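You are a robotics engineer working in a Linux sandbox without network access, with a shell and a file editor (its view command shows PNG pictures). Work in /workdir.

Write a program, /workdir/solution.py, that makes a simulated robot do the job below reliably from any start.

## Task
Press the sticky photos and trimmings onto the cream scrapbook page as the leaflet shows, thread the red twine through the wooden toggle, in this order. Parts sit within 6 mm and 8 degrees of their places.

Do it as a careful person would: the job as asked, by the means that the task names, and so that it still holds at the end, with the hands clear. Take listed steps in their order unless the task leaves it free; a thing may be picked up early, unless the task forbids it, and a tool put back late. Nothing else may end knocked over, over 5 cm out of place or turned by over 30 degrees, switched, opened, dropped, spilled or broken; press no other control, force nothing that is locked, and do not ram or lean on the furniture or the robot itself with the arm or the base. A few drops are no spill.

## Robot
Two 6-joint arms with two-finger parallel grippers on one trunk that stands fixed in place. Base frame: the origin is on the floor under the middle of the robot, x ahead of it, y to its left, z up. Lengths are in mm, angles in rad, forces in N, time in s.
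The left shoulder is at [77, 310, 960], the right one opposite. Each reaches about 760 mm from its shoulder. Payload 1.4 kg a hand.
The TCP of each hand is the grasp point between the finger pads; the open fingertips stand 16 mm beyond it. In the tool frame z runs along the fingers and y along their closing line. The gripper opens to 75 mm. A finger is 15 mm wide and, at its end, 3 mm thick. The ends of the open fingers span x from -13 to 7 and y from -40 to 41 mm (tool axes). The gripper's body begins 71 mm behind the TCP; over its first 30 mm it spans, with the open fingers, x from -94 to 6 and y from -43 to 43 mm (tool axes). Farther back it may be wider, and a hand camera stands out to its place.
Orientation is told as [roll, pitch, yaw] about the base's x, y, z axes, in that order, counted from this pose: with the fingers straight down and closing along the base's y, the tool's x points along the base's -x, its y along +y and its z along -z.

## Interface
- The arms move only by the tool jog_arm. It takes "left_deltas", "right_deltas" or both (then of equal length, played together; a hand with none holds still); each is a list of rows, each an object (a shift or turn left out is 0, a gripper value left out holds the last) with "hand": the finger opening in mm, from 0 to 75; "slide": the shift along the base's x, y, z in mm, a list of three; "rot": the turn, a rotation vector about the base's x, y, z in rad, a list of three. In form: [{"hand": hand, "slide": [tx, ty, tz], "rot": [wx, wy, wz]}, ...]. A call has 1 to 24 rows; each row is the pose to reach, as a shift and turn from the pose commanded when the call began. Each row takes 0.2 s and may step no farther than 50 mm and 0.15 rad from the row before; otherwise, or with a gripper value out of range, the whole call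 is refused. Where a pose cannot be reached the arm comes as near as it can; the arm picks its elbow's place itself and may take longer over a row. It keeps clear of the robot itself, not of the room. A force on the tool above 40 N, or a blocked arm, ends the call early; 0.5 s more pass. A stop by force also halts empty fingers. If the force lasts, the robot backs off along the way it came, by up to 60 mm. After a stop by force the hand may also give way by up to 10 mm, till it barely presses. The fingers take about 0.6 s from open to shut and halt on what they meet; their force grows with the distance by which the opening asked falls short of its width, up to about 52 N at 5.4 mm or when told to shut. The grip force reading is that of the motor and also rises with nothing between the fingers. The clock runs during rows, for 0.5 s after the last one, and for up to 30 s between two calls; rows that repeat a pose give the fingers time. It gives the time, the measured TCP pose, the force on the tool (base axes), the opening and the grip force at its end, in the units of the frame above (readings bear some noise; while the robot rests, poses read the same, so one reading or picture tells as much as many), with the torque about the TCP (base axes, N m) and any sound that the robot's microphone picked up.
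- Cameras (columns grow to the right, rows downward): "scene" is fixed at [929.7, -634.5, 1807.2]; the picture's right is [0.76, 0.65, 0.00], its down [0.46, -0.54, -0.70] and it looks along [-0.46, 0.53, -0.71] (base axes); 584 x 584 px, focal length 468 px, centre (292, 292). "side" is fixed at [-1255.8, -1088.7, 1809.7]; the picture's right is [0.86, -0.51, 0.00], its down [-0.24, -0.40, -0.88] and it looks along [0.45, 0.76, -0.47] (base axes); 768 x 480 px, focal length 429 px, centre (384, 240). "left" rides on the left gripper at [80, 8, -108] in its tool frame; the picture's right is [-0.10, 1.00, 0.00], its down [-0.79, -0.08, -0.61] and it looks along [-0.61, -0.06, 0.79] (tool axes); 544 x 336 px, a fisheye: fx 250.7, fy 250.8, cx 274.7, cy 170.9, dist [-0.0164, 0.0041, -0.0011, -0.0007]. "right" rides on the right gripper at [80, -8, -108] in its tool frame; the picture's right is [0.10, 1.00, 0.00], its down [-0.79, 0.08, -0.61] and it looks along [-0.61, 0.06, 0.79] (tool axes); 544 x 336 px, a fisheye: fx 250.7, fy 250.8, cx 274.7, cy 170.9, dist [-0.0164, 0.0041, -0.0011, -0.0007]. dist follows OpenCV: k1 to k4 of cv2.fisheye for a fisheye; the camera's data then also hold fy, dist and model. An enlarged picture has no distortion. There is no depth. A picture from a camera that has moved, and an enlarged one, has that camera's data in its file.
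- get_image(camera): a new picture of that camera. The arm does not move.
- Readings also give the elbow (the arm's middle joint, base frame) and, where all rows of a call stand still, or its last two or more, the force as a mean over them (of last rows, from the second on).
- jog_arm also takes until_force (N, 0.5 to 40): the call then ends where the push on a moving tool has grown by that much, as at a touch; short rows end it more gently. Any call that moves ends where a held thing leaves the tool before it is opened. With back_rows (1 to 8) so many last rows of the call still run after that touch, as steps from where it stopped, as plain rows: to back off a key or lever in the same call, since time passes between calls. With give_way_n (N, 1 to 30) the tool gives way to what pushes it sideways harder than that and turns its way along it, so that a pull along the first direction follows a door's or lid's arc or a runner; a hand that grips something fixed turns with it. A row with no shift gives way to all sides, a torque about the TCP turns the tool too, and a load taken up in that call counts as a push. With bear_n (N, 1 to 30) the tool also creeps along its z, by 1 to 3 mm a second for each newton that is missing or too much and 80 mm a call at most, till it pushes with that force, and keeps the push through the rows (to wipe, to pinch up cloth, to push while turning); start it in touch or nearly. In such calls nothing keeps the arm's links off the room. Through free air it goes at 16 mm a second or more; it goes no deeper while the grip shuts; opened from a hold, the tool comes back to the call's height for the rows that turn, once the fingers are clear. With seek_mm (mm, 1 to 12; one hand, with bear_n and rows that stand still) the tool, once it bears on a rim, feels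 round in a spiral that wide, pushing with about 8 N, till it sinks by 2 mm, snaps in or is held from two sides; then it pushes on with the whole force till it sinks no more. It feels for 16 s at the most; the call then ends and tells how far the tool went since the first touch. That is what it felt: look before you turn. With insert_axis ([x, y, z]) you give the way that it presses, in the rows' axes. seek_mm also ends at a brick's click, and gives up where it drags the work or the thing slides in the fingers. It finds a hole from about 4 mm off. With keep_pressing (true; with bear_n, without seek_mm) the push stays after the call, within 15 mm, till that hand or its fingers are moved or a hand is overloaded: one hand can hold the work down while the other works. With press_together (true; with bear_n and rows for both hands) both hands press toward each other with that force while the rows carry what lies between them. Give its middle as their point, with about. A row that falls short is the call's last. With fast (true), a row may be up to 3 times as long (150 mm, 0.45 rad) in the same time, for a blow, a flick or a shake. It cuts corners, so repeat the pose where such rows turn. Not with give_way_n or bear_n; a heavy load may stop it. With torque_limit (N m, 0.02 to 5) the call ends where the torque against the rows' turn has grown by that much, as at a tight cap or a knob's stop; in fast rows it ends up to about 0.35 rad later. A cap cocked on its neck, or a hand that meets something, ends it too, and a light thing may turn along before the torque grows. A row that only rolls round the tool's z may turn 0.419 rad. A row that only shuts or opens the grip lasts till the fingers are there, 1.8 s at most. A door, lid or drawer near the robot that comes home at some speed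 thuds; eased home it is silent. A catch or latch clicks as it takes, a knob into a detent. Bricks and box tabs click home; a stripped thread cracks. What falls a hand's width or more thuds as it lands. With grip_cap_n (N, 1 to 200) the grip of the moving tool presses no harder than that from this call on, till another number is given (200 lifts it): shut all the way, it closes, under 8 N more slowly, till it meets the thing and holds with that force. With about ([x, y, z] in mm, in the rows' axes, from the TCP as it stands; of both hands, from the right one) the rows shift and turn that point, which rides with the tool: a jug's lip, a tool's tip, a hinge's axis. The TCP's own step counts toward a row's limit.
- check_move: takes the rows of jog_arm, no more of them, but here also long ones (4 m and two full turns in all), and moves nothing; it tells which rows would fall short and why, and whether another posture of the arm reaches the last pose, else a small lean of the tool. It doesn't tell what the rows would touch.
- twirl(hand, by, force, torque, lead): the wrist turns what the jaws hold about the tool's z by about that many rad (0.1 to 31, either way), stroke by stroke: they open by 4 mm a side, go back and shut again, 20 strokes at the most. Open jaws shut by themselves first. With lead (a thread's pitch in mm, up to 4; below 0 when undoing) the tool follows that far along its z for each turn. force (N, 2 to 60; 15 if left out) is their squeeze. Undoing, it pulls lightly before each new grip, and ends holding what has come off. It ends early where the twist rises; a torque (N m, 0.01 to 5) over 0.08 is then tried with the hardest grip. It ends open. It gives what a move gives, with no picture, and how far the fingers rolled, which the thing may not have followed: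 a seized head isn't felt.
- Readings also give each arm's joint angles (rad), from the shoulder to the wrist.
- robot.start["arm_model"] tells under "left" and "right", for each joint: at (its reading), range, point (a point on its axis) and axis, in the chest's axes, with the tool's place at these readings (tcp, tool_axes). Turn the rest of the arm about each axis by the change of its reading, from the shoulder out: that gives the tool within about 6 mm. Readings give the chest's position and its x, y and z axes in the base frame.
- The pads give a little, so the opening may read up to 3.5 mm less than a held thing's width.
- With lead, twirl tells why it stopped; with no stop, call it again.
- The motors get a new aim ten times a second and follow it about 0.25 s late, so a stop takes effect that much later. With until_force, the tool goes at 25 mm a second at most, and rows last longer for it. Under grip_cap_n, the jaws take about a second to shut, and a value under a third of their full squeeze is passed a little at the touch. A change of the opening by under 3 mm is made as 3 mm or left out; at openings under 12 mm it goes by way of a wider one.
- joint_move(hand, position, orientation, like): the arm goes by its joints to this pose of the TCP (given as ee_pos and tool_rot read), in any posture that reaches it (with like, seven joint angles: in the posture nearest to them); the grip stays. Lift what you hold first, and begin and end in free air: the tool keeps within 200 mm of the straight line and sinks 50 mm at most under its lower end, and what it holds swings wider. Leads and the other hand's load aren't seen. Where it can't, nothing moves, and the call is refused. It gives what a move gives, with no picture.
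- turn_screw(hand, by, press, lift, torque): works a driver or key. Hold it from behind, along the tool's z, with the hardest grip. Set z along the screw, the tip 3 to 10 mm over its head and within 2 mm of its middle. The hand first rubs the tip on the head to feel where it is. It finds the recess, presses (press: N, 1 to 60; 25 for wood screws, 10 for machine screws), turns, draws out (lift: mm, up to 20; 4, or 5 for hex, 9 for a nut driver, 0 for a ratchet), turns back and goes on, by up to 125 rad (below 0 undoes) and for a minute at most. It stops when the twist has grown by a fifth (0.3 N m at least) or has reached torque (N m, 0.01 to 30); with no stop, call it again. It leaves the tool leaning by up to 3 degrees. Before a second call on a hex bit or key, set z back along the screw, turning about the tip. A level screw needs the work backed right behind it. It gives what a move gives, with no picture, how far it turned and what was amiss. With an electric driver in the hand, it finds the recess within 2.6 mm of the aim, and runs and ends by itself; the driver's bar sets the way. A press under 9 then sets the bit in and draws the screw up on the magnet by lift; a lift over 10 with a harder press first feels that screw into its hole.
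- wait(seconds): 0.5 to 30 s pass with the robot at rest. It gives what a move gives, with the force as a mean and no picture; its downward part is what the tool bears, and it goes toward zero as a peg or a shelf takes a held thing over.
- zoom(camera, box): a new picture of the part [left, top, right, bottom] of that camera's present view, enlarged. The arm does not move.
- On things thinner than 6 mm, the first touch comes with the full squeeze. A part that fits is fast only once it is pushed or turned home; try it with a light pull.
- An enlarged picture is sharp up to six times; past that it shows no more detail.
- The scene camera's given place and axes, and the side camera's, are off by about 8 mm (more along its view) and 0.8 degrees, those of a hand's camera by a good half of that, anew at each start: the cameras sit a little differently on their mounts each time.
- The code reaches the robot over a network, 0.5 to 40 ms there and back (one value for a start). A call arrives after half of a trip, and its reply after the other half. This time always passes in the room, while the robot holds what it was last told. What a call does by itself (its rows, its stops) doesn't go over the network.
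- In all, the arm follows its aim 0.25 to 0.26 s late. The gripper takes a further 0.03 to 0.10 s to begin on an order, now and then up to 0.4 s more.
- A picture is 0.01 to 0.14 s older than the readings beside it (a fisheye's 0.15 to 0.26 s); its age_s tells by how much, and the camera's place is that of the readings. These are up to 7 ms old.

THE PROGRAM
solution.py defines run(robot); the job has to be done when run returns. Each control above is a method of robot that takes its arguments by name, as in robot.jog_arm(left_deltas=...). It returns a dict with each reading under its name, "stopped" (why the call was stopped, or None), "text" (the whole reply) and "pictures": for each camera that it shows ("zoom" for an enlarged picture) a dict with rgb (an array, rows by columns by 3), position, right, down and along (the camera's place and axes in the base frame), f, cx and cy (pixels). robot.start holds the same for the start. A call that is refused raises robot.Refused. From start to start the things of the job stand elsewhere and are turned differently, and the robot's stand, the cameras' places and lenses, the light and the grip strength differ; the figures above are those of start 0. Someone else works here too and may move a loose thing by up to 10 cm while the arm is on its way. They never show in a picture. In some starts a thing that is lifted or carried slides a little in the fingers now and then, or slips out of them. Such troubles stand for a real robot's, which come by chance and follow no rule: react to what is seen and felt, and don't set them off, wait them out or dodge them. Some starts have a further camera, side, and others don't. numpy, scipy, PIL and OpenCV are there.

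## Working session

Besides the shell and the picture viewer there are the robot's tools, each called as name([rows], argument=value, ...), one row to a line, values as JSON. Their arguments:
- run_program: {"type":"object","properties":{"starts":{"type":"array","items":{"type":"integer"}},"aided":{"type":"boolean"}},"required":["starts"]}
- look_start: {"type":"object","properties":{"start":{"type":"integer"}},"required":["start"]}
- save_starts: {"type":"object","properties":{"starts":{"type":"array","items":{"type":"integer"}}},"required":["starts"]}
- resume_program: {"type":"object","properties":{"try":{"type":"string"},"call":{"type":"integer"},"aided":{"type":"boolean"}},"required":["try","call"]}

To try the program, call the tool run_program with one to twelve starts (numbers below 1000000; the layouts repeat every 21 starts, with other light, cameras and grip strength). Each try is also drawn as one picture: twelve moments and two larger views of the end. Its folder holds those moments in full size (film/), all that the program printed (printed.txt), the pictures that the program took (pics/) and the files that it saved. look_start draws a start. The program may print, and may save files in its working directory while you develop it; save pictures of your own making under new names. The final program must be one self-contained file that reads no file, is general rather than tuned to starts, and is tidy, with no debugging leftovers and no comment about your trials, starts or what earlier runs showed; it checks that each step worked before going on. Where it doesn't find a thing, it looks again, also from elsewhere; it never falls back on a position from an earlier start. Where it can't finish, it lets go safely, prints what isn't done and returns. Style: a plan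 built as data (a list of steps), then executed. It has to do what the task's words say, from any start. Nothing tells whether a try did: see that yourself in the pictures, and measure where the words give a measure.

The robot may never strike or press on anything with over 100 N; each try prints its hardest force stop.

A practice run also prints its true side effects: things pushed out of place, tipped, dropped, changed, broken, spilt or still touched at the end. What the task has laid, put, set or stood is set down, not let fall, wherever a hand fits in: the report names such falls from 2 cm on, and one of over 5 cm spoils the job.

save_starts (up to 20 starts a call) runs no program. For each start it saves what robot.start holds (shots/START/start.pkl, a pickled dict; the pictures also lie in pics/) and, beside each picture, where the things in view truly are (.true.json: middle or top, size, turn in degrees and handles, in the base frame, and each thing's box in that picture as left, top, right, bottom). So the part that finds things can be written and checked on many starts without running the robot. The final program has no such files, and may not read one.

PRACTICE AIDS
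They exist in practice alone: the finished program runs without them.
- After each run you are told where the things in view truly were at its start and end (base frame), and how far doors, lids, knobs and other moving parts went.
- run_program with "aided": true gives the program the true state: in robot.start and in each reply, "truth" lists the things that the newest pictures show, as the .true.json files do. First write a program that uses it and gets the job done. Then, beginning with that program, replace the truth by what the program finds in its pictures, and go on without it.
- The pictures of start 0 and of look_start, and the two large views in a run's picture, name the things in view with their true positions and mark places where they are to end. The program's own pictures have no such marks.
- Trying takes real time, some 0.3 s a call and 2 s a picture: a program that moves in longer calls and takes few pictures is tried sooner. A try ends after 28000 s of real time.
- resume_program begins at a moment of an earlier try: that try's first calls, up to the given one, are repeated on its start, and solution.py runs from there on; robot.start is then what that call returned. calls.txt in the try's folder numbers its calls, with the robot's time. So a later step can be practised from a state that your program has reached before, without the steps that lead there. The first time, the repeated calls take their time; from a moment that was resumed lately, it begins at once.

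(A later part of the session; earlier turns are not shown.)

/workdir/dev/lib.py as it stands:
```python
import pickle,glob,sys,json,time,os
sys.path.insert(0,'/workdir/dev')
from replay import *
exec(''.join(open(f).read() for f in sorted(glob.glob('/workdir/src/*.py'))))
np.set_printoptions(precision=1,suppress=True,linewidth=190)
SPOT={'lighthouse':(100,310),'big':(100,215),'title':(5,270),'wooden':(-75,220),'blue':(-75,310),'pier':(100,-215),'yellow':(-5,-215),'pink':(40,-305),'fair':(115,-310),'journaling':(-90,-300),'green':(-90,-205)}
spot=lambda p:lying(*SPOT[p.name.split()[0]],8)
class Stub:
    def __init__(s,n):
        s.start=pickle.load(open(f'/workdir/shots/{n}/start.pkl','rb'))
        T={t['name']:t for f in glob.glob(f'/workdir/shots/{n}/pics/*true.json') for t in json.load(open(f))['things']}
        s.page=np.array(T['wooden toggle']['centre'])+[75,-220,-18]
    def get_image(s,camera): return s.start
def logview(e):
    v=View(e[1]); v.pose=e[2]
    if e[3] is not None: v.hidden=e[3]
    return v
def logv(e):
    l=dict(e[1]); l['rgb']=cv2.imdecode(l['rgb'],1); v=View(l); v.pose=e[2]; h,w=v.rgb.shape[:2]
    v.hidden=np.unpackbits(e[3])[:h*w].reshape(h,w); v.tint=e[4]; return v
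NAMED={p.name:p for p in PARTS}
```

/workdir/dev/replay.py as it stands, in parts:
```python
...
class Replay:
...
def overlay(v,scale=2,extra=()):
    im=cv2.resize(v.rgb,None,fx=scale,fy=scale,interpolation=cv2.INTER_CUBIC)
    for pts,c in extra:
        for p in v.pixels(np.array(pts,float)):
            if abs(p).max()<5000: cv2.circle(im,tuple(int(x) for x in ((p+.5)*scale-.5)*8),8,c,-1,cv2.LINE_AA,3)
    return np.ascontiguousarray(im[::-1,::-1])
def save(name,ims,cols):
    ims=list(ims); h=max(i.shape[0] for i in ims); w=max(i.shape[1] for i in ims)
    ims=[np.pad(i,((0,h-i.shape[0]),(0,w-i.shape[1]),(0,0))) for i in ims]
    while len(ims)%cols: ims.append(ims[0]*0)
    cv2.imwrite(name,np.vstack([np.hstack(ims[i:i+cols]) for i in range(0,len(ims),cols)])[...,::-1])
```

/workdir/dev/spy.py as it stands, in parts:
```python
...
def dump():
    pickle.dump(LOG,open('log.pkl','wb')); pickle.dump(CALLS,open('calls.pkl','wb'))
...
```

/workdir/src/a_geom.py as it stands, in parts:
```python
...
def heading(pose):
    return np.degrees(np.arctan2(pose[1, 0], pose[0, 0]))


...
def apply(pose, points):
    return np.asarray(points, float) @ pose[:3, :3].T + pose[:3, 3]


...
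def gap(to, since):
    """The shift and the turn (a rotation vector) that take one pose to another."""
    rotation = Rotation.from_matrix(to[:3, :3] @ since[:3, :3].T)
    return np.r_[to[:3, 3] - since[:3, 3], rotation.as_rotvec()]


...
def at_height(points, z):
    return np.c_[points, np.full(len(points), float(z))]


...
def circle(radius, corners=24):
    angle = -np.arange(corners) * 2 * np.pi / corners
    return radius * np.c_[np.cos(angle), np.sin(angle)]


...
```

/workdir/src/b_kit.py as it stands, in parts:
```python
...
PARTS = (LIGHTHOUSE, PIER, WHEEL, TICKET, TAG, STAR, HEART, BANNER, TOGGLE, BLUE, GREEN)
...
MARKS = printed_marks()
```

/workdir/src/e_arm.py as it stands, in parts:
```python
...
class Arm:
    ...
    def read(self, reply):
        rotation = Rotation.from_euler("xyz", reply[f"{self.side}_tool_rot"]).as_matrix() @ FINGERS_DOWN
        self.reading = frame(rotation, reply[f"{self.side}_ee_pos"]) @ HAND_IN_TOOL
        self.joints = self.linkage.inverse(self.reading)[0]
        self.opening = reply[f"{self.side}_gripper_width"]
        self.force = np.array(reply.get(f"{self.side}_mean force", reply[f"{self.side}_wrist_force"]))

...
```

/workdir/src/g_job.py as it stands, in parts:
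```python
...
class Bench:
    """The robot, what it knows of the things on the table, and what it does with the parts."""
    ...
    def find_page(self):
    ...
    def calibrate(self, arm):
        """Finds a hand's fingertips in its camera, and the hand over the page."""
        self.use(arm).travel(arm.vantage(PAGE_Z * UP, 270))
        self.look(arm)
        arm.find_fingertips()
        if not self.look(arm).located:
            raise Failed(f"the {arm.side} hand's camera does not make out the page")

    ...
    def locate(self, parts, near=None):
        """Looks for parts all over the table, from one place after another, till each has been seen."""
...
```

View /workdir/start0/pics/000_scene.png

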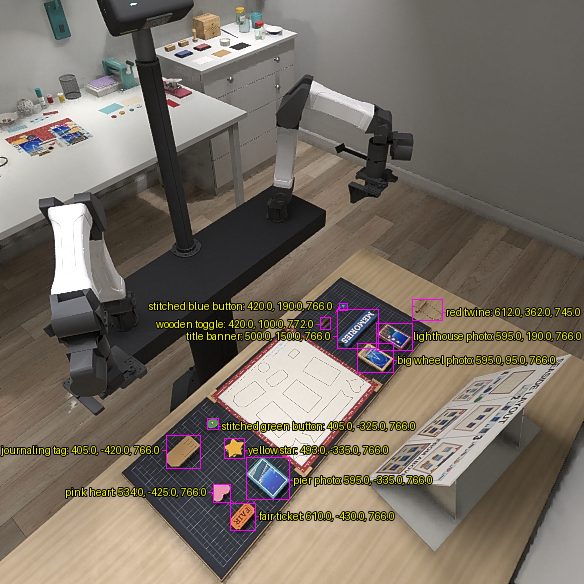

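```bash
cd /workdir && cat dev/replay.py && cat dev/t16.py && grep -v "spot\|rest\|held" runs/024_start5/trace.txt | tail -60; cat runs/024_start4/trace.txt | grep -v spot
```

```text
import pickle,glob,json,cv2,os,numpy as np
class Refused(Exception): pass
def load_pic(f):
    d=json.load(open(f)); d={k:(np.array(v) if isinstance(v,list) else v) for k,v in d.items()}
    d['rgb']=np.ascontiguousarray(cv2.imread(f[:-4]+'png')[...,::-1]); return d
class End(Exception): pass
class Replay:
    Refused=Refused
    def __init__(s,run):
        d=f'runs/{run}'; s.C=pickle.load(open(d+'/calls.pkl','rb')); s.i=0
        fs=sorted((f for f in glob.glob(d+'/pics/*.json') if 'true' not in f),key=lambda f:int(os.path.basename(f).split('_')[0]))
        first=[f for f in fs if os.path.basename(f).startswith('000_')]; s.P=[f for f in fs if f not in first]; s.p=0
        if os.path.exists(d+'/start.pkl'): s.start=pickle.load(open(d+'/start.pkl','rb'))
        else: s.start=pickle.load(open('shots/%s/start.pkl'%run.split('start')[1],'rb'))
        s.start['pictures']={os.path.basename(f)[4:-5]:load_pic(f) for f in first}
        if 'truth' not in s.start and os.path.exists('shots/%s'%run.split('start')[1]): s.start['truth']=[t for f in glob.glob('shots/%s/pics/*true.json'%run.split('start')[1]) for t in json.load(open(f))['things']]
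    def __getattr__(s,k):
        def g(**kw):
            if s.i>=len(s.C): raise End()
            n,kk,_,r=s.C[s.i]; s.i+=1
            if kk!=k: raise End(f'call {n}: recorded {kk}, asked {k}')
            r=dict(r)
            if k in('zoom','get_image'):
                r['pictures']={('zoom' if k=='zoom' else kw['camera']):load_pic(s.P[s.p])}; s.p+=1
            return r
        return g
def overlay(v,scale=2,extra=()):
    im=cv2.resize(v.rgb,None,fx=scale,fy=scale,interpolation=cv2.INTER_CUBIC)
    for pts,c in extra:
        for p in v.pixels(np.array(pts,float)):
            if abs(p).max()<5000: cv2.circle(im,tuple(int(x) for x in ((p+.5)*scale-.5)*8),8,c,-1,cv2.LINE_AA,3)
    return np.ascontiguousarray(im[::-1,::-1])
def save(name,ims,cols):
    ims=list(ims); h=max(i.shape[0] for i in ims); w=max(i.shape[1] for i in ims)
    ims=[np.pad(i,((0,h-i.shape[0]),(0,w-i.shape[1]),(0,0))) for i in ims]
    while len(ims)%cols: ims.append(ims[0]*0)
    cv2.imwrite(name,np.vstack([np.hstack(ims[i:i+cols]) for i in range(0,len(ims),cols)])[...,::-1])
exec(open('dev/lib.py').read())
L=pickle.load(open(f'runs/019_start15/log.pkl','rb'));L0=pickle.load(open(f'runs/010_start0/log.pkl','rb'))
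ims=[]; V=[]
for raw,z in((L0[23],L0[24]),(L[3],L[4])):
    r=logview(raw); r.measure_tint(); v=logview(z); v.tint=r.tint
    for w in(r,v):
        t=time.time(); S=strands(w,lying(100,500,-8),(120,80),4); print([len(s) for s in S],S[0][[0,10,20,30,40,-41,-31,-21,-11,-1],:2].T,time.time()-t)
        ims.append(overlay(w,1,[(s[::2],(0,255,0)) for s in S]))
    V.append(v)
# scene zoom of run 023
r=Replay('023_start0'); b=Bench(r); b.find_page(); v=b.scene_view(at_height(rectangle(200,230)+(0,290),0))
v.hide(at_height(rectangle(158,158),2)); [v.hide(p.corners(spot(p),3)) for p in PARTS]
S=strands(v,lying(0,300,-8),(260,300),8); print([len(s) for s in S],S[0][[0,-1]])
ims.append(overlay(v,1,[(s[::4],(0,255,0)) for s in S]))
save('pics/s.png',ims,3)
 563   592 route wooden toggle left hand [0. 0. 6. 0. 0.] to [-80.  88.   2.   0.   0.] lean 0
 568   599   pick False open 54.2 miss [-3.5 11.4 24.9]
 568   599 route wooden toggle left hand [0. 0. 6. 0. 0.] to [-80.  88.   2.   0.   0.] lean 0
 577   609   pick True open 39.2 miss [-1.   0.3 -0.5]
 593   623   set True open 48.4
 604   635   push True left [-83.   88.1  20.1 -43.6   0.5] F [ 0.8 -0.6 14.7]
 608   637 DONE wooden toggle off [-1.  -1.1 -0.   0.3  0. ] true [-2. -1. 10.  0.  0.]
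 608   637 route blue button left hand [ 1.5  0.   3.5  0.  30. ] to [ -86.4 -104.8    9.    -4.     0. ] lean 0
 624   655   pick True open 22.8 miss [-0.6  0.5 -1.2]
 629   663 Traceback (most recent call last):
  File "solution.py", line 1427, in run
    try: b.stick(p)
         ~~~~~~~^^^
  File "solution.py", line 1375, in g
    r=f(*a,**k); after(r,*a,**k); return r
  File "solution.py", line 1260, in stick
    self.place(part)
    ~~~~~~~~~~^^^^^^
  File "solution.py", line 1233, in place
    delivered = self.set_down(part, carry)
  File "solution.py", line 1375, in g
    r=f(*a,**k); after(r,*a,**k); return r
  File "solution.py", line 1208, in set_down
    arm.move(shifted(aim, (height or 3) * UP), step=10, within=1.5)
    ~~~~~~~~^^^^^^^^^^^^^^^^^^^^^^^^^^^^^^^^^^^^^^^^^^^^^^^^^^^^^^^
  File "solution.py", line 900, in move
    complete = self.follow(self.line(pose, step), opening, learn)
                           ~~~~~~~~~^^^^^^^^^^^^
  File "solution.py", line 895, in line
    raise Failed(f"the way is out of the {self.side} arm's reach")
<run_path>.Failed: the way is out of the left arm's reach

 629   663 route green button right hand [0. 0. 1. 0. 0.] to [-112.    0.    2.    0.    0.] lean 0
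 640   678   pick True open 26.8 miss [-1.2 -0.5 -1.3]
 653   691   set True open 35.8
 665   703   push True right [-112.3   -2.2    8.9   39.5    0.3] F [ 1.3  1.2 14.3]
 670   707 DONE green button off [-0.8 -1.3  0.  -0.2  0. ] true [-1. -2.  4.  0.  0.]
 672   710   whole 22 [137.3 449.1   5.  155.3 438.9   5. ]
 673   710   whole 0 
 674   710   whole 0 
 677   714   whole 0 
 682   723   whole 249 [548.1 158.4   5.  300.  158.2   5. ]
 685   729   look right [99.3 99.3 61.5 56.1 66.7 65.4] [ -26.9 -303.4  161.2  -11.2    0.4]
 685   729   whole 0 
 690   738   whole 11 [133.6 -78.2   5.  143.  -79.1   5. ]
 694   747   whole 40 [-149.2   64.8    7.  -143.7   28.     7. ]
 698   755   whole 258 [556.5 222.6   7.  300.  222.5   7. ]
 701   760   whole 0 
 705   764   whole 0 
 705   764 Traceback (most recent call last):
  File "solution.py", line 1429, in run
    t=Threader(b); a,end=t.take(); say('took',a.opening,p6(a.pose),end[[0,-1]].ravel(),tw()); checkpoint(b,'took')
                         ~~~~~~^^
  File "solution.py", line 1326, in take
    arm, line = self.find()
                ~~~~~~~~~^^
  File "solution.py", line 1305, in find
    raise Failed("the twine was not found")
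<run_path>.Failed: the twine was not found

  16    25 calibrated right [-73.8  -4.5 114.6] [ 3.2 -3. ]
  28    39 NOT LOCATED left [-64.9  94.8 111.  -42.7  12.9]
  28    39   look left [61.3 62.  62.8 30.1 65.6 54.8] [-64.9  94.8 111.  -42.7  12.9]
  28    39 Traceback (most recent call last):
  File "solution.py", line 1425, in run
    for a in b.arms[::-1]: b.calibrate(a)
                           ~~~~~~~~~~~^^^
  File "solution.py", line 1375, in g
    r=f(*a,**k); after(r,*a,**k); return r
  File "solution.py", line 1122, in calibrate
    raise Failed(f"the {arm.side} hand's camera does not make out the page")
<run_path>.Failed: the left hand's camera does not make out the page
```

```bash
cd /workdir && cat > dev/t18.py <<'E'
exec(open('dev/lib.py').read())
L=pickle.load(open('runs/024_start4/log.pkl','rb'))
print([e[0] for e in L])
ims=[]
for e in L:
    if 'unloc' in e[0]:
        v=logv(e); ims.append(overlay(v,2,[(MARKS[MARKS[:,7]<2,:3],(0,255,0))]))
L=pickle.load(open('runs/024_start5/log.pkl','rb'))
print([e[0] for e in L if 'look' in e[0] or 'whole' in e[0]])
save('pics/s.png',ims,1)
ims=[]
for e in L:
    if 'whole' in e[0]:
        v=logv(e); im=overlay(v,1,[(e[-1],(0,255,0))] if len(e[-1]) else []); ims.append(cv2.resize(im,None,fx=400/im.shape[1],fy=400/im.shape[1]))
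save('pics/s2.png',ims,4)
E
python dev/t18.py; ls runs/024_start4 runs/024_start4/pics
```

```text
['28 unlocated', '28 weak look']
['35 weak look', '331 weak look', '345 weak look', '349 weak look', '544 weak look', '672 whole', '673 whole', '674 whole', '677 whole', '682 whole', '685 weak look', '685 whole', '690 whole', '694 whole', '698 whole', '701 whole', '705 whole']
runs/024_start4:
calls.pkl
calls.txt
film
film.png
log.pkl
pics
printed.txt
progress.txt
solution.py
start.pkl
trace.txt

runs/024_start4/pics:
000_left.json
000_left.png
000_right.json
000_right.png
000_scene.json
000_scene.png
000_side.json
000_side.png
003_scene.json
003_scene.png
004_zoom.json
004_zoom.png
005_zoom.json
005_zoom.png
006_zoom.json
006_zoom.png
011_right.json
011_right.png
014_zoom.json
014_zoom.png
018_zoom.json
018_zoom.png
019_right.json
019_right.png
025_left.json
025_left.png
028_zoom.json
028_zoom.png
032_zoom.json
032_zoom.png
033_left.json
033_left.png
```

View /workdir/pics/s.png

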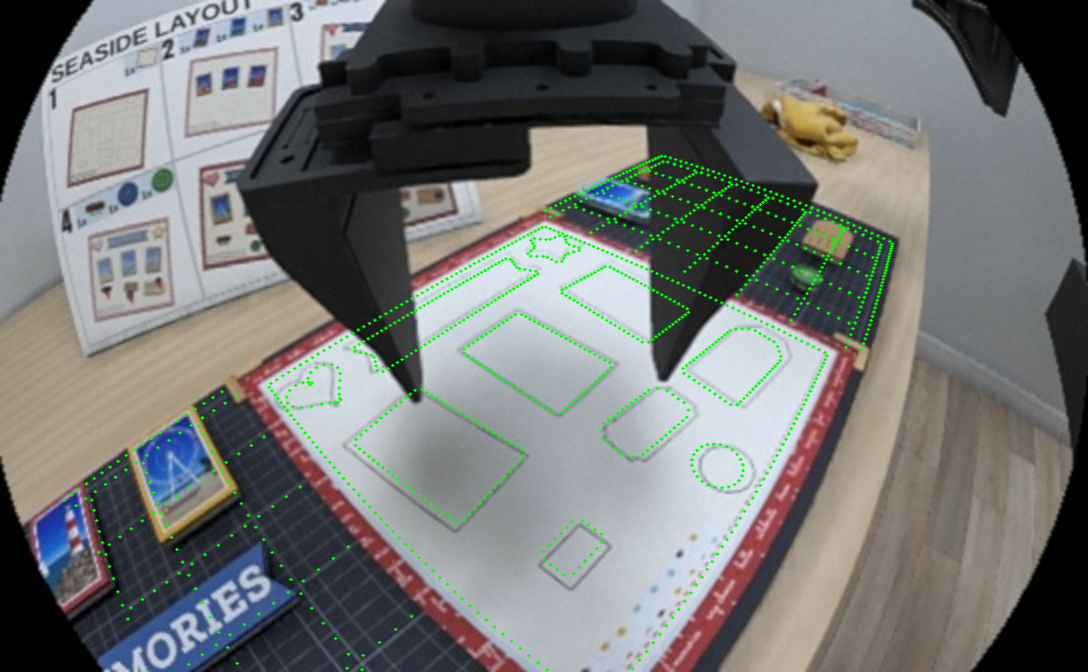

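View /workdir/pics/s2.png

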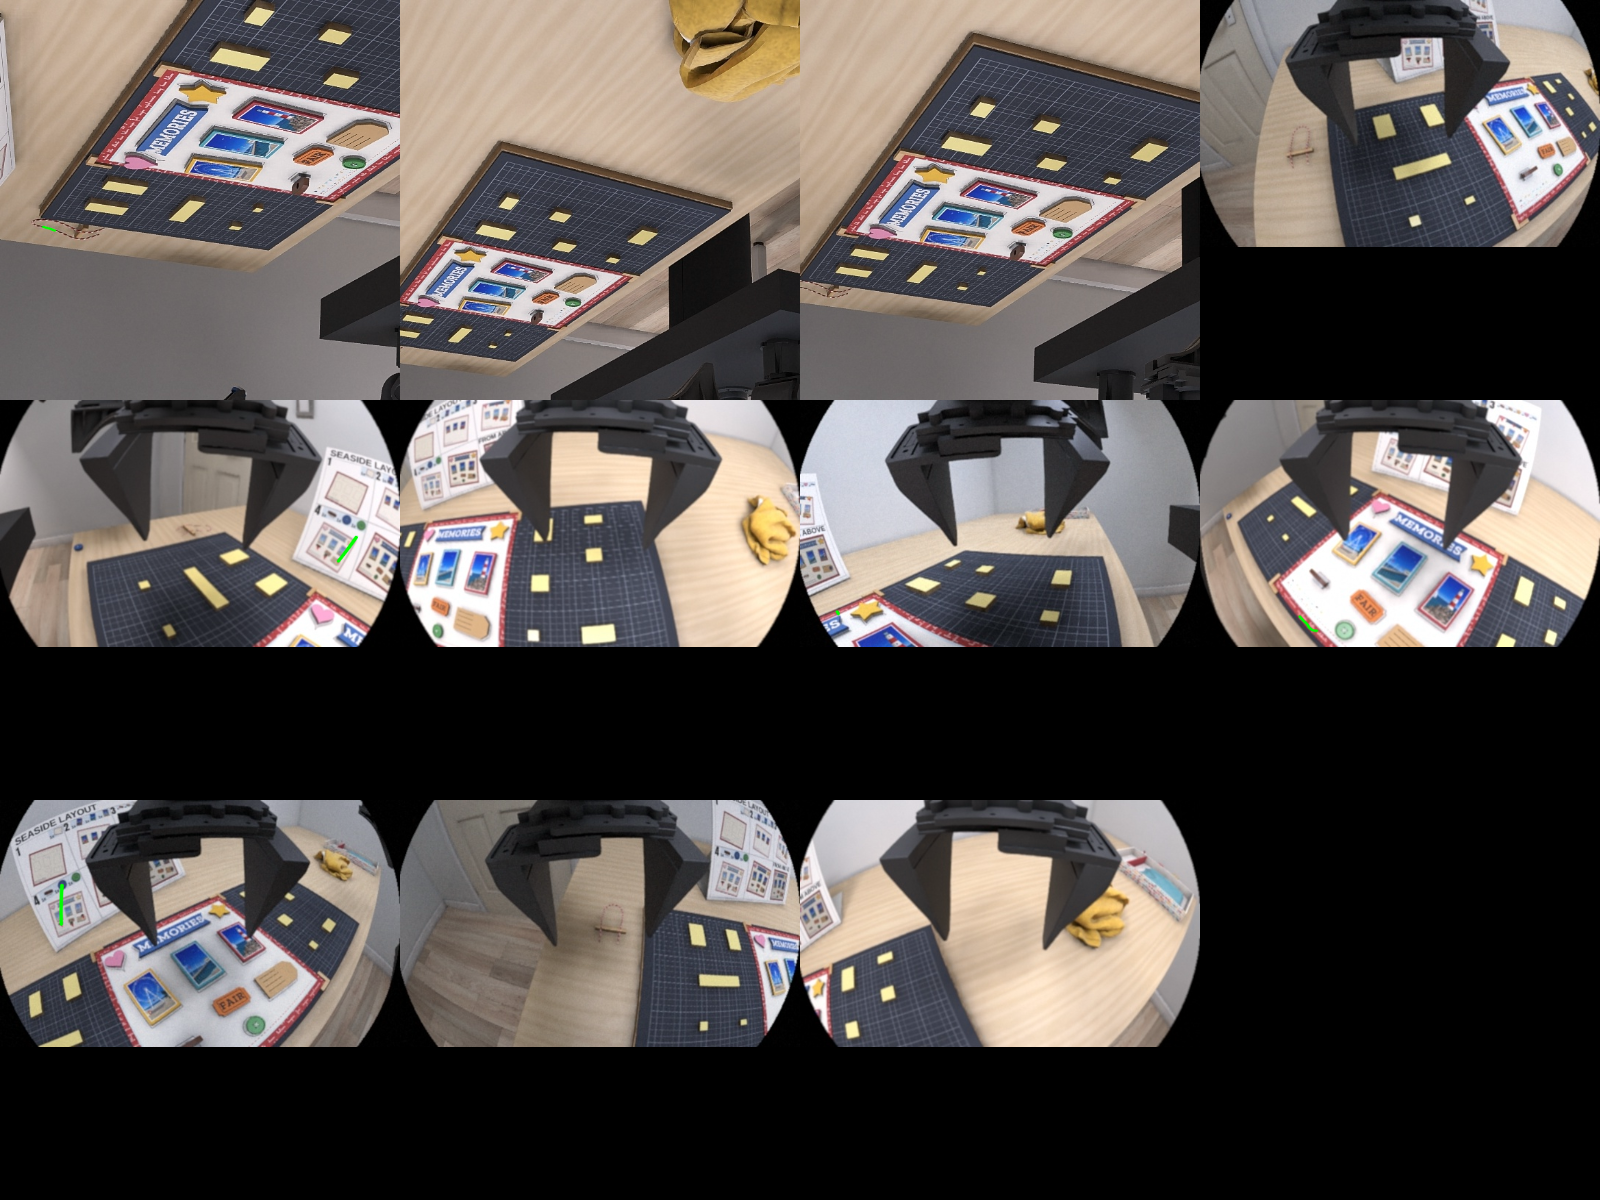

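```bash
cd /workdir && cat > dev/t19.py <<'E'
exec(open('dev/lib.py').read())
r=Replay('024_start4'); b=Bench(r); b.find_page(); b.locate(PARTS)
_fc=fit_camera; V=[]
def fit_camera(v,pose,guess,spread,stages):
    o=_fc(v,pose,guess,spread,stages); print('  ',stages[0],'%.2f'%o[0],o[1],gap(o[2],guess)*[1,1,1,57,57,57],np.sqrt(np.diag(spread))*[1,1,1,57,57,57]); V.append((v,o[2],guess,spread)); return o
for a in b.arms[::-1]:
    print(a.side)
    try: b.calibrate(a)
    except Failed as e: print(e)
    print(a.camera[:3,3])
pickle.dump([(v.lens,v.hidden,p,g,s) for v,p,g,s in V],open('/tmp/v4.pkl','wb'))
for v,p,g,s in V[::2]: print({k:v.lens[k] for k in('f','fy','cx','cy','dist','model')})
E
python dev/t19.py
```

```text
right
   (0, 50) 1.54 908 [ 9.8 13.6 16.1 -3.   1.3 -2. ] [16.6 18.5 18.9  1.8  2.8  3.6]
   (0, 25) 1.54 908 [ 9.8 13.6 16.1 -3.   1.3 -2. ] [16.6 18.5 18.9  1.8  2.8  3.6]
   (1, 5) 1.56 946 [-4.1 -3.6  8.6 -0.1  0.   0. ] [1.4 1.4 1.3 0.2 0.3 0.2]
   (0, 14) 1.56 947 [-4.1 -3.6  8.6 -0.1  0.   0. ] [1.4 1.4 1.3 0.2 0.3 0.2]
[-73.8  -4.5 114.6]
left
   (0, 50) 1.43 738 [ 0.3 22.1 28.9  0.4  1.6  0.5] [18.3 18.4 21.1  2.4  2.5  3.5]
   (0, 25) 1.43 738 [ 0.3 22.1 28.9  0.4  1.6  0.5] [18.3 18.4 21.1  2.4  2.5  3.5]
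   (1, 5) 0.61 302 [ 0.9  1.2 -1.   0.2  0.3 -0.2] [1.5 1.4 1.4 0.3 0.3 0.2]
   (0, 14) 0.62 306 [ 0.9  1.4 -0.9  0.2  0.3 -0.2] [1.5 1.4 1.4 0.3 0.3 0.2]
   (2, 3) 0.63 295 [ 2.3 -0.9 -0.8  0.4 -0.3  0.4] [1.5 1.4 1.4 0.3 0.3 0.2]
   (2, 3) 0.30 239 [-4.3  2.2 -3.3 -0.3  0.5  0.4] [1.5 1.4 1.4 0.3 0.3 0.2]
   (2, 3) 0.66 325 [ 0.7  1.5 -0.7  0.3  0.3 -0.2] [1.5 1.4 1.4 0.3 0.3 0.2]
   (2, 3) 0.55 263 [ 1.2 -2.6 -0.8 -0.   0.4 -0.4] [1.5 1.4 1.4 0.3 0.3 0.2]
the left hand's camera does not make out the page
[-83.1   9.  133.4]
{'f': 250.7, 'fy': 250.8, 'cx': 274.7, 'cy': 170.9, 'dist': array([-0.,  0., -0., -0.]), 'model': 'fisheye'}
{'f': 250.7, 'fy': 250.8, 'cx': 274.7, 'cy': 170.9, 'dist': array([-0.,  0., -0., -0.]), 'model': 'fisheye'}
{'f': 250.7, 'fy': 250.8, 'cx': 274.7, 'cy': 170.9, 'dist': array([-0.,  0., -0., -0.]), 'model': 'fisheye'}
{'f': 250.7, 'fy': 250.8, 'cx': 274.7, 'cy': 170.9, 'dist': array([-0.,  0., -0., -0.]), 'model': 'fisheye'}
{'f': 250.7, 'fy': 250.8, 'cx': 274.7, 'cy': 170.9, 'dist': array([-0.,  0., -0., -0.]), 'model': 'fisheye'}
{'f': 250.7, 'fy': 250.8, 'cx': 274.7, 'cy': 170.9, 'dist': array([-0.,  0., -0., -0.]), 'model': 'fisheye'}
```

```bash
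cd /workdir && grep -n "look" runs/024_start5/trace.txt; cat > dev/t20.py <<'E'
exec(open('dev/lib.py').read())
L=pickle.load(open('runs/024_start5/log.pkl','rb'))
ims=[]
for e in L:
    if 'weak' in e[0]:
        v=logv(e); im=overlay(v,1.4,[(MARKS[MARKS[:,7]<2,:3],(0,255,0))]); cv2.putText(im,e[0],(5,20),0,.7,(255,255,0),2); ims.append(im)
save('pics/s.png',ims,2)
E
python dev/t20.py
```

```text
18:  35    48   look left [ 92.9  92.9  24.4  28.1 107.1 162.3] [103.5 303.5  42.1  -0.3   4.3]
78: 331   350   look right [83.3 83.  84.7 80.5 89.4 91.9] [-87.8 -85.   42.8  81.9   0.7]
83: 345   362   look right [80.3 80.3 80.2 78.4 88.4 87.2] [-84.1 -85.1  20.5  82.2   0.5]
85: 349   365   look right [88.5 88.6 88.  88.9 91.6 92.8] [-83.8 -84.8   8.6  82.2   0.2]
131: 544   568   look left [100.2 100.2 123.4 107.3 103.3  98.5] [104.1  -2.1  37.8 -96.1  31.5]
191: 685   729   look right [99.3 99.3 61.5 56.1 66.7 65.4] [ -26.9 -303.4  161.2  -11.2    0.4]
```

View /workdir/pics/s.png

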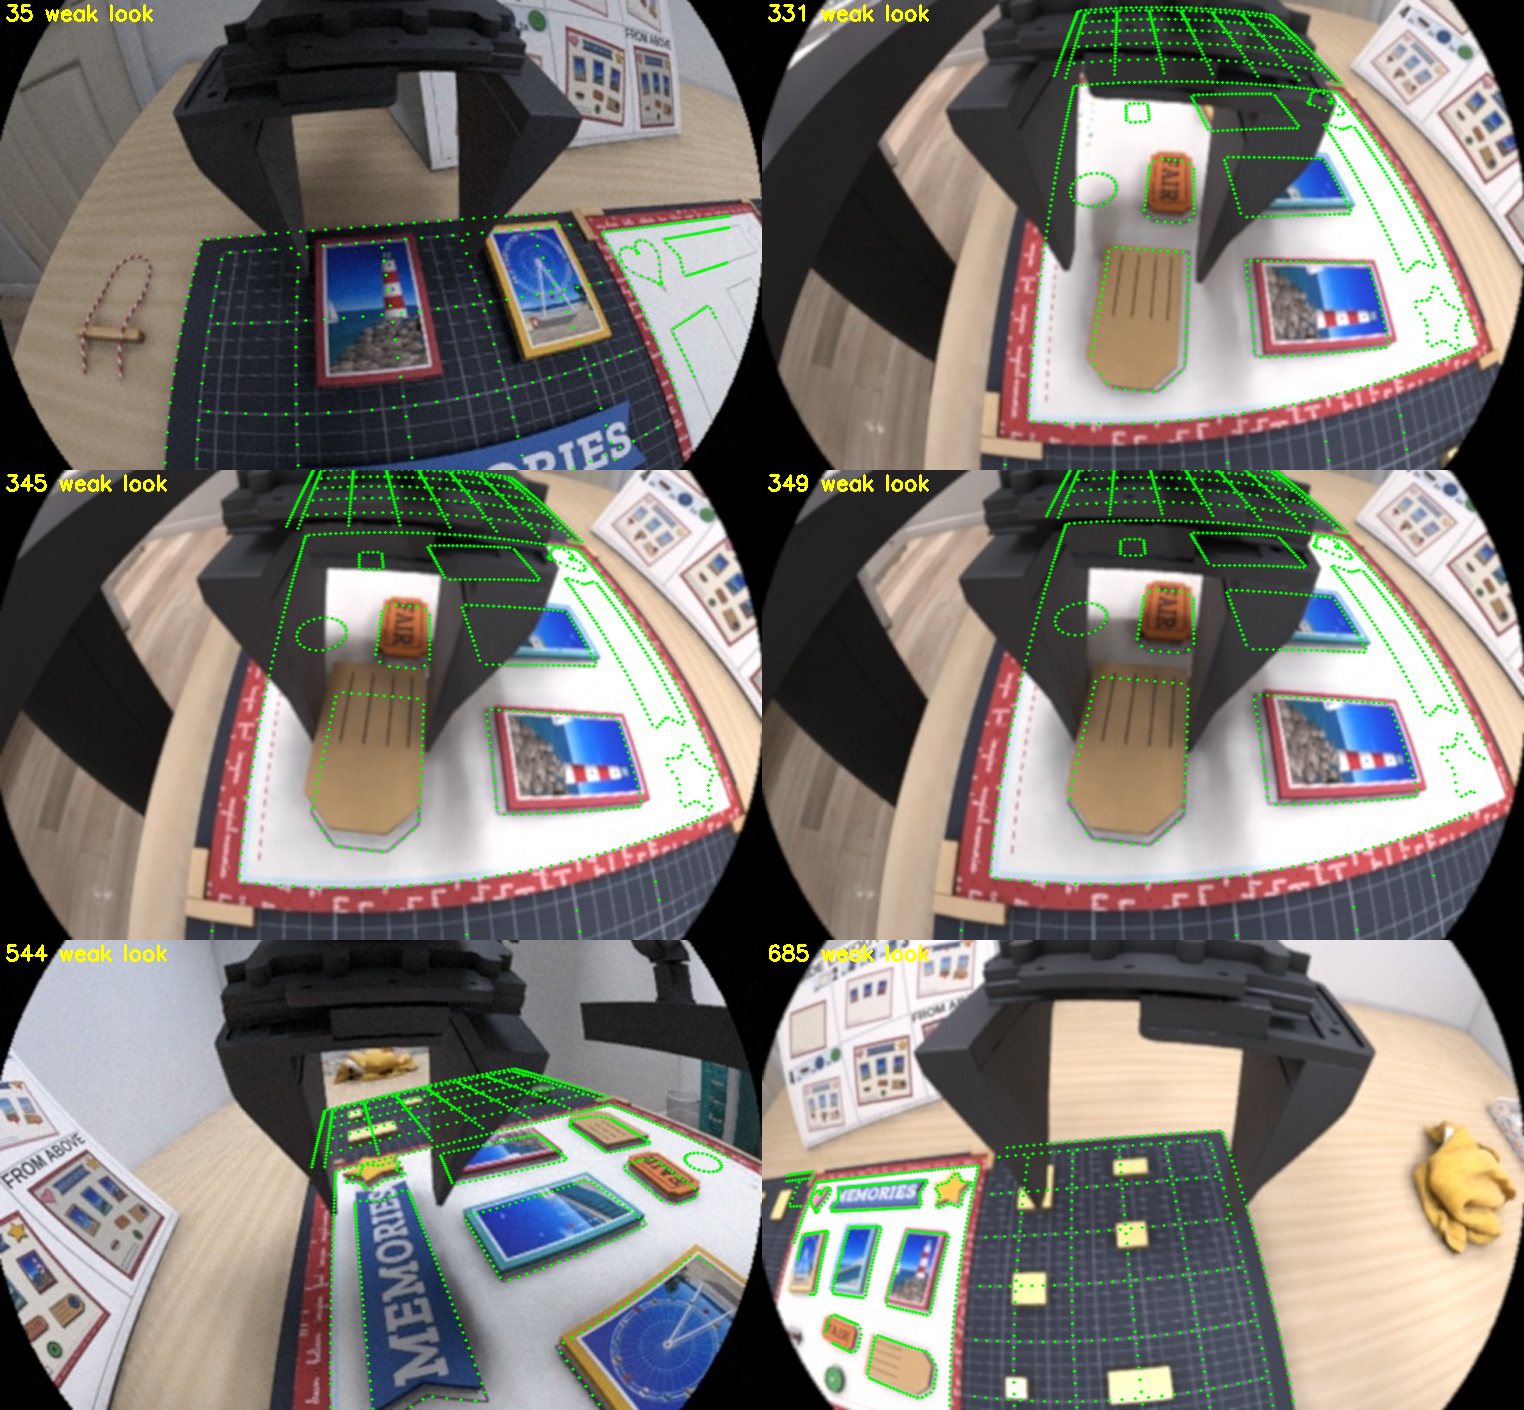

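```bash
cd /workdir && grep -n "blue" runs/024_start5/trace.txt; grep -n "route\|pick\|DONE\|push" runs/024_start5/trace.txt | cut -c1-150 | head -70; grep -n "wheel\|tag" runs/024_start5/trace.txt | grep "rest\|held" | cut -c1-190; cat dev/t15.py
```

```text
6:   5     3   spot blue button 1.71 [-77.  315.1   7.   -4.    0.5]
149: 608   637 route blue button left hand [ 1.5  0.   3.5  0.  30. ] to [ -86.4 -104.8    9.    -4.     0. ] lean 0
150: 612   642   rest blue button [-75.7 310.7   9.2  -0.1   2.9] true [-75. 310.  12.   0.   0.]
152: 629   663   held blue button [ -88.9 -105.3   31.4  -44.4    2. ] moved [ -1.1  -0.2  -0.6  -2.2   0.2 -40. ] true [ -88. -105.   34.   -4.    3.]
17:  32    44 route lighthouse photo left hand [0.3 0.  1.4 0.  5. ] to [-85.  75.   2.   0.   0.] lean 0
20:  43    58   pick True open 53.6 miss [-1.7  1.  -1.5]
25:  63    76 route lighthouse photo right hand [0. 0. 1. 0. 0.] to [ 14. -92.   2.  -6.   0.] lean 0
27:  79    97   pick True open 53.6 miss [-0.8 -0.8  0.3]
32: 120   137   push True right [ 16.4 -93.9   8.1  18.5   0.4] F [ 2.5  0.7 15.8]
34: 124   140 DONE lighthouse photo off [ 1.9 -0.8  0.1  0.2  0.1] true [ 2. -1.  3.  0.  0.]
35: 124   140 route pier photo right hand [0.3 0.  1.4 0.  5. ] to [22.  0.  2.  0.  0.] lean 0
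37: 136   152   pick True open 53.6 miss [-0.2 -0.2 -1. ]
42: 168   184   push True right [26.3  1.5  7.5 29.   0.5] F [ 0.9  0.7 13.7]
44: 172   187 DONE pier photo off [1.8 1.3 0.1 0.  0.1] true [2. 0. 3. 0. 0.]
45: 172   187 route big wheel photo left hand [ 0.5  0.   1.9  0.  10. ] to [14. 92.  2.  6.  0.] lean 0
47: 186   206   pick True open 53.6 miss [ 0.3 -0.1  0.1]
52: 208   225 route big wheel photo left hand [0. 0. 1. 0. 0.] to [14. 92.  2.  6.  0.] lean 0
54: 220   237   pick True open 53.6 miss [ 0.9 -0.2  0.3]
59: 261   275   push True left [13.4 91.9  6.3 14.   0.4] F [ 2.4 -1.6 16.8]
61: 265   278 DONE big wheel photo off [ 0.9 -0.   0.3  0.   0. ] true [ 1.  0.  4. -0.  0.]
62: 265   278 route fair ticket right hand [ 0.  0.  1. 90.  0.] to [-62.  -2.   2.  -8.   0.] lean 0
64: 276   294   pick True open 27.6 miss [ 0.4 -0.2 -3.8]
69: 302   322   push True right [-64.   -0.4   8.1  35.3   0.4] F [-0.1  0.5 14.2]
71: 306   324 DONE fair ticket off [-0.6  2.1  0.1  0.2  0. ] true [-1.  1.  3.  0.  0.]
72: 306   324 route journaling tag right hand [ 0.  2.  1. 90.  0.] to [-84. -88.   2.  -8.   0.] lean 0
74: 315   335   pick True open 41.6 miss [ 0.2 -0.2 -1.2]
80: 332   350 route journaling tag right hand [ 0.  2.  1. 90.  0.] to [-84. -88.   2.  -8.   0.] lean 0
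82: 341   359   pick True open 41.6 miss [-0.1 -0.4 -0.1]
89: 368   385   push True right [-82.6 -88.5   8.9  24.4   0.5] F [ 0.3  0.3 14.1]
91: 372   387 DONE journaling tag off [1.  0.9 0.1 0.7 0. ] true [1. 0. 3. 0. 0.]
92: 372   387 route yellow star right hand [ 1.2 -2.1  1.9 18.  10. ] to [ 106. -116.    2.    0.    0.] lean 0
94: 382   398   pick True open 44.4 miss [ 0.1 -0.4 -0.7]
99: 415   431   push True right [ 109.2 -114.6    7.4   12.4    9.6] F [ 0.1  0.2 15.3]
101: 419   434 DONE yellow star off [ 0.1  0.1  0.1 -0.   0.1] true [2. 0. 3. 0. 0.]
102: 419   434 route pink heart right hand [ 8.7  0.   3.9  0.  35. ] to [106. 116.   2.  12.   0.] lean 0
104: 430   446   pick True open 40.8 miss [ 1.5 -0.6  1.4]
109: 460   482   push True left [109.9 115.    6.3 -27.8  20. ] F [-0.4  0.2 16.6]
111: 472   494   push True left [110.4 114.7   6.2 -28.2  19.5] F [-1.3  0.8 15.9]
113: 485   507   push True left [108.5 114.8   5.6 -28.1  19.1] F [-0.7  0.6 16.4]
125: 489   510 route title banner left hand [  0.   -1.5   3.5 -90.   30. ] to [106.   0.   2.   0.   0.] lean 10
127: 500   524   pick True open 33.2 miss [ 0.   0.5 -0.6]
133: 558   588   push True right [110.    0.2   7.8  24.6  19.9] F [ 0.7  0.1 17.6]
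135: 563   592 DONE title banner off [-0.3 -0.7 -0.  -0.5  0. ] true [-1. -2.  3.  0.  0.]
136: 563   592 route wooden toggle left hand [0. 0. 6. 0. 0.] to [-80.  88.   2.   0.   0.] lean 0
138: 568   599   pick False open 54.2 miss [-3.5 11.4 24.9]
139: 568   599 route wooden toggle left hand [0. 0. 6. 0. 0.] to [-80.  88.   2.   0.   0.] lean 0
141: 577   609   pick True open 39.2 miss [-1.   0.3 -0.5]
146: 604   635   push True left [-83.   88.1  20.1 -43.6   0.5] F [ 0.8 -0.6 14.7]
148: 608   637 DONE wooden toggle off [-1.  -1.1 -0.   0.3  0. ] true [-2. -1. 10.  0.  0.]
149: 608   637 route blue button left hand [ 1.5  0.   3.5  0.  30. ] to [ -86.4 -104.8    9.    -4.     0. ] lean 0
151: 624   655   pick True open 22.8 miss [-0.6  0.5 -1.2]
176: 629   663 route green button right hand [0. 0. 1. 0. 0.] to [-112.    0.    2.    0.    0.] lean 0
178: 640   678   pick True open 26.8 miss [-1.2 -0.5 -1.3]
183: 665   703   push True right [-112.3   -2.2    8.9   39.5    0.3] F [ 1.3  1.2 14.3]
185: 670   707 DONE green button off [-0.8 -1.3  0.  -0.2  0. ] true [-1. -2.  4.  0.  0.]
46: 177   195   rest big wheel photo [100.4 215.6   8.4   0.    0.2] true [100. 215.  12.   0.   0.]
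48: 191   210   held big wheel photo [16.6 92.4 24.2  5.9  0.3] moved [ 0.6 -0.2  0.2 -0.1 -0.1 -0.2] true [17. 92. 27.  6.  0.]
49: 198   215   held big wheel photo [14.5 93.1  8.1  6.1  0.3] moved [ 0. -0. -0. -0.  0. -0.] true [14. 93. 11.  6.  0.]
51: 208   225   rest big wheel photo [12.  95.3  2.3  4.6  0.2] true [12. 95.  5.  5.  0.]
53: 213   228   rest big wheel photo [12.1 95.3  2.3  4.7  0.1] true [12. 95.  5.  5.  0.]
55: 225   240   held big wheel photo [18.6 89.9 24.6  5.8  1.4] moved [ 0.5 -0.3  0.5 -0.3  0.  -0.1] true [19. 89. 27.  6.  1.]
56: 235   248   held big wheel photo [13.9 92.5  6.9  6.1  0.1] moved [ 0.2 -0.1 -0.2  0.  -0.2  0.1] true [14. 92. 10.  6.  0.]
58: 249   261   rest big wheel photo [15.  92.   2.3  6.   0.1] true [15. 92.  6.  6.  0.]
60: 265   278   rest big wheel photo [14.9 92.   2.3  6.   0. ] true [15. 92.  6.  6.  0.]
73: 310   328   rest journaling tag [ -90.7 -299.5    8.1   -0.1    0. ] true [ -90. -300.   12.    0.    0.]
75: 320   340   held journaling tag [-83.7 -91.2  27.7  -8.    0.2] moved [-0.1 -0.7  0.7 -0.1  0.3  0.1] true [-84. -92.  31.  -8.   0.]
76: 324   342   held journaling tag [-84.1 -88.    8.4  -8.3   0. ] moved [-0.   0.1 -0.1  0.  -0.2 -0. ] true [-84. -89.  12.  -8.   0.]
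79: 332   350   rest journaling tag [-87.3 -88.9   2.1  -8.1   0.1] true [-87. -90.   5.  -8.   0.]
81: 336   352   rest journaling tag [-87.2 -88.9   2.1  -8.1   0. ] true [-87. -90.   5.  -8.   0.]
84: 346   362   held journaling tag [-84.7 -87.9  19.4  -7.9   0.3] moved [-0.4 -1.3 -0.2 -0.1  0.  -0.1] true [-85. -89.  23.  -8.   0.]
86: 350   365   held journaling tag [-84.5 -87.6   7.4  -7.9   0.1] moved [ 0.   0.  -0.1 -0.  -0.  -0. ] true [-85. -89.  11.  -8.   0.]
88: 360   374   rest journaling tag [-82.7 -87.    2.1  -8.1   0.1] true [-83. -88.   5.  -8.   0.]
90: 372   387   rest journaling tag [-83.  -87.1   2.1  -7.3   0. ] true [-83. -88.   5.  -8.   0.]
exec(open('dev/lib.py').read())
for n in(0,1,2,5,6,7,15,17,19):
    r=Stub(n); arms=[Arm(r,s) for s in('left','right')]
    for a in arms: a.board=frame(point=r.page)
    W={p:spot(p) for p in PARTS}; print(n,r.page); t=time.time()
    for p in PARTS:
        out=[]
        for k in range(3):
            T=Terrain([(q,W[q]) for q in PARTS if q is not p])
            try: c=choose_route(arms,T,p,W[p])
            except Failed as e: out.append(str(e)); W[p]=p.target; break
            out.append('%s hold(%.0f,%.0f,%.0f) p%.0f l%d z%.0f'%(c.arm.side[0],*c.hand[:2,3],heading(c.hand),slope(c.hand),c.lean,T.highest(p,W[p],8,c.target))); W[p]=c.target
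            if np.allclose(c.target,p.target): break
            out.append('-> (%.0f,%.0f,%.0f)'%(*c.target[:2,3],heading(c.target)))
        a,h=choose_touch(arms,T,apply(W[p],(0,0,p.height)))
        print('   ',p.name[:8],*out,'| press',a.side[0],round(slope(h)))
    print(time.time()-t)
```

```bash
cd /workdir && cat > dev/t21.py <<'E'
exec(open('dev/lib.py').read())
L=pickle.load(open('runs/024_start5/log.pkl','rb'))
ims=[]
for e in L:
    if 'button' in e[0] and 'nospot' not in e[0]:
        v=logv(e); p=NAMED[e[5]]; P=e[6]
        im=overlay(v,1,[(apply(P,at_height(circle(3.5),7.5)),(255,0,0)),(apply(P,at_height(p.outline,7)),(255,0,0))]); im=cv2.resize(im,(330,330)); cv2.putText(im,e[0]+' %.0f'%heading(P),(5,20),0,.5,(255,255,0),1); ims.append(im)
save('pics/s.png',ims,4)
E
python dev/t21.py
```

```text
(no output)
```

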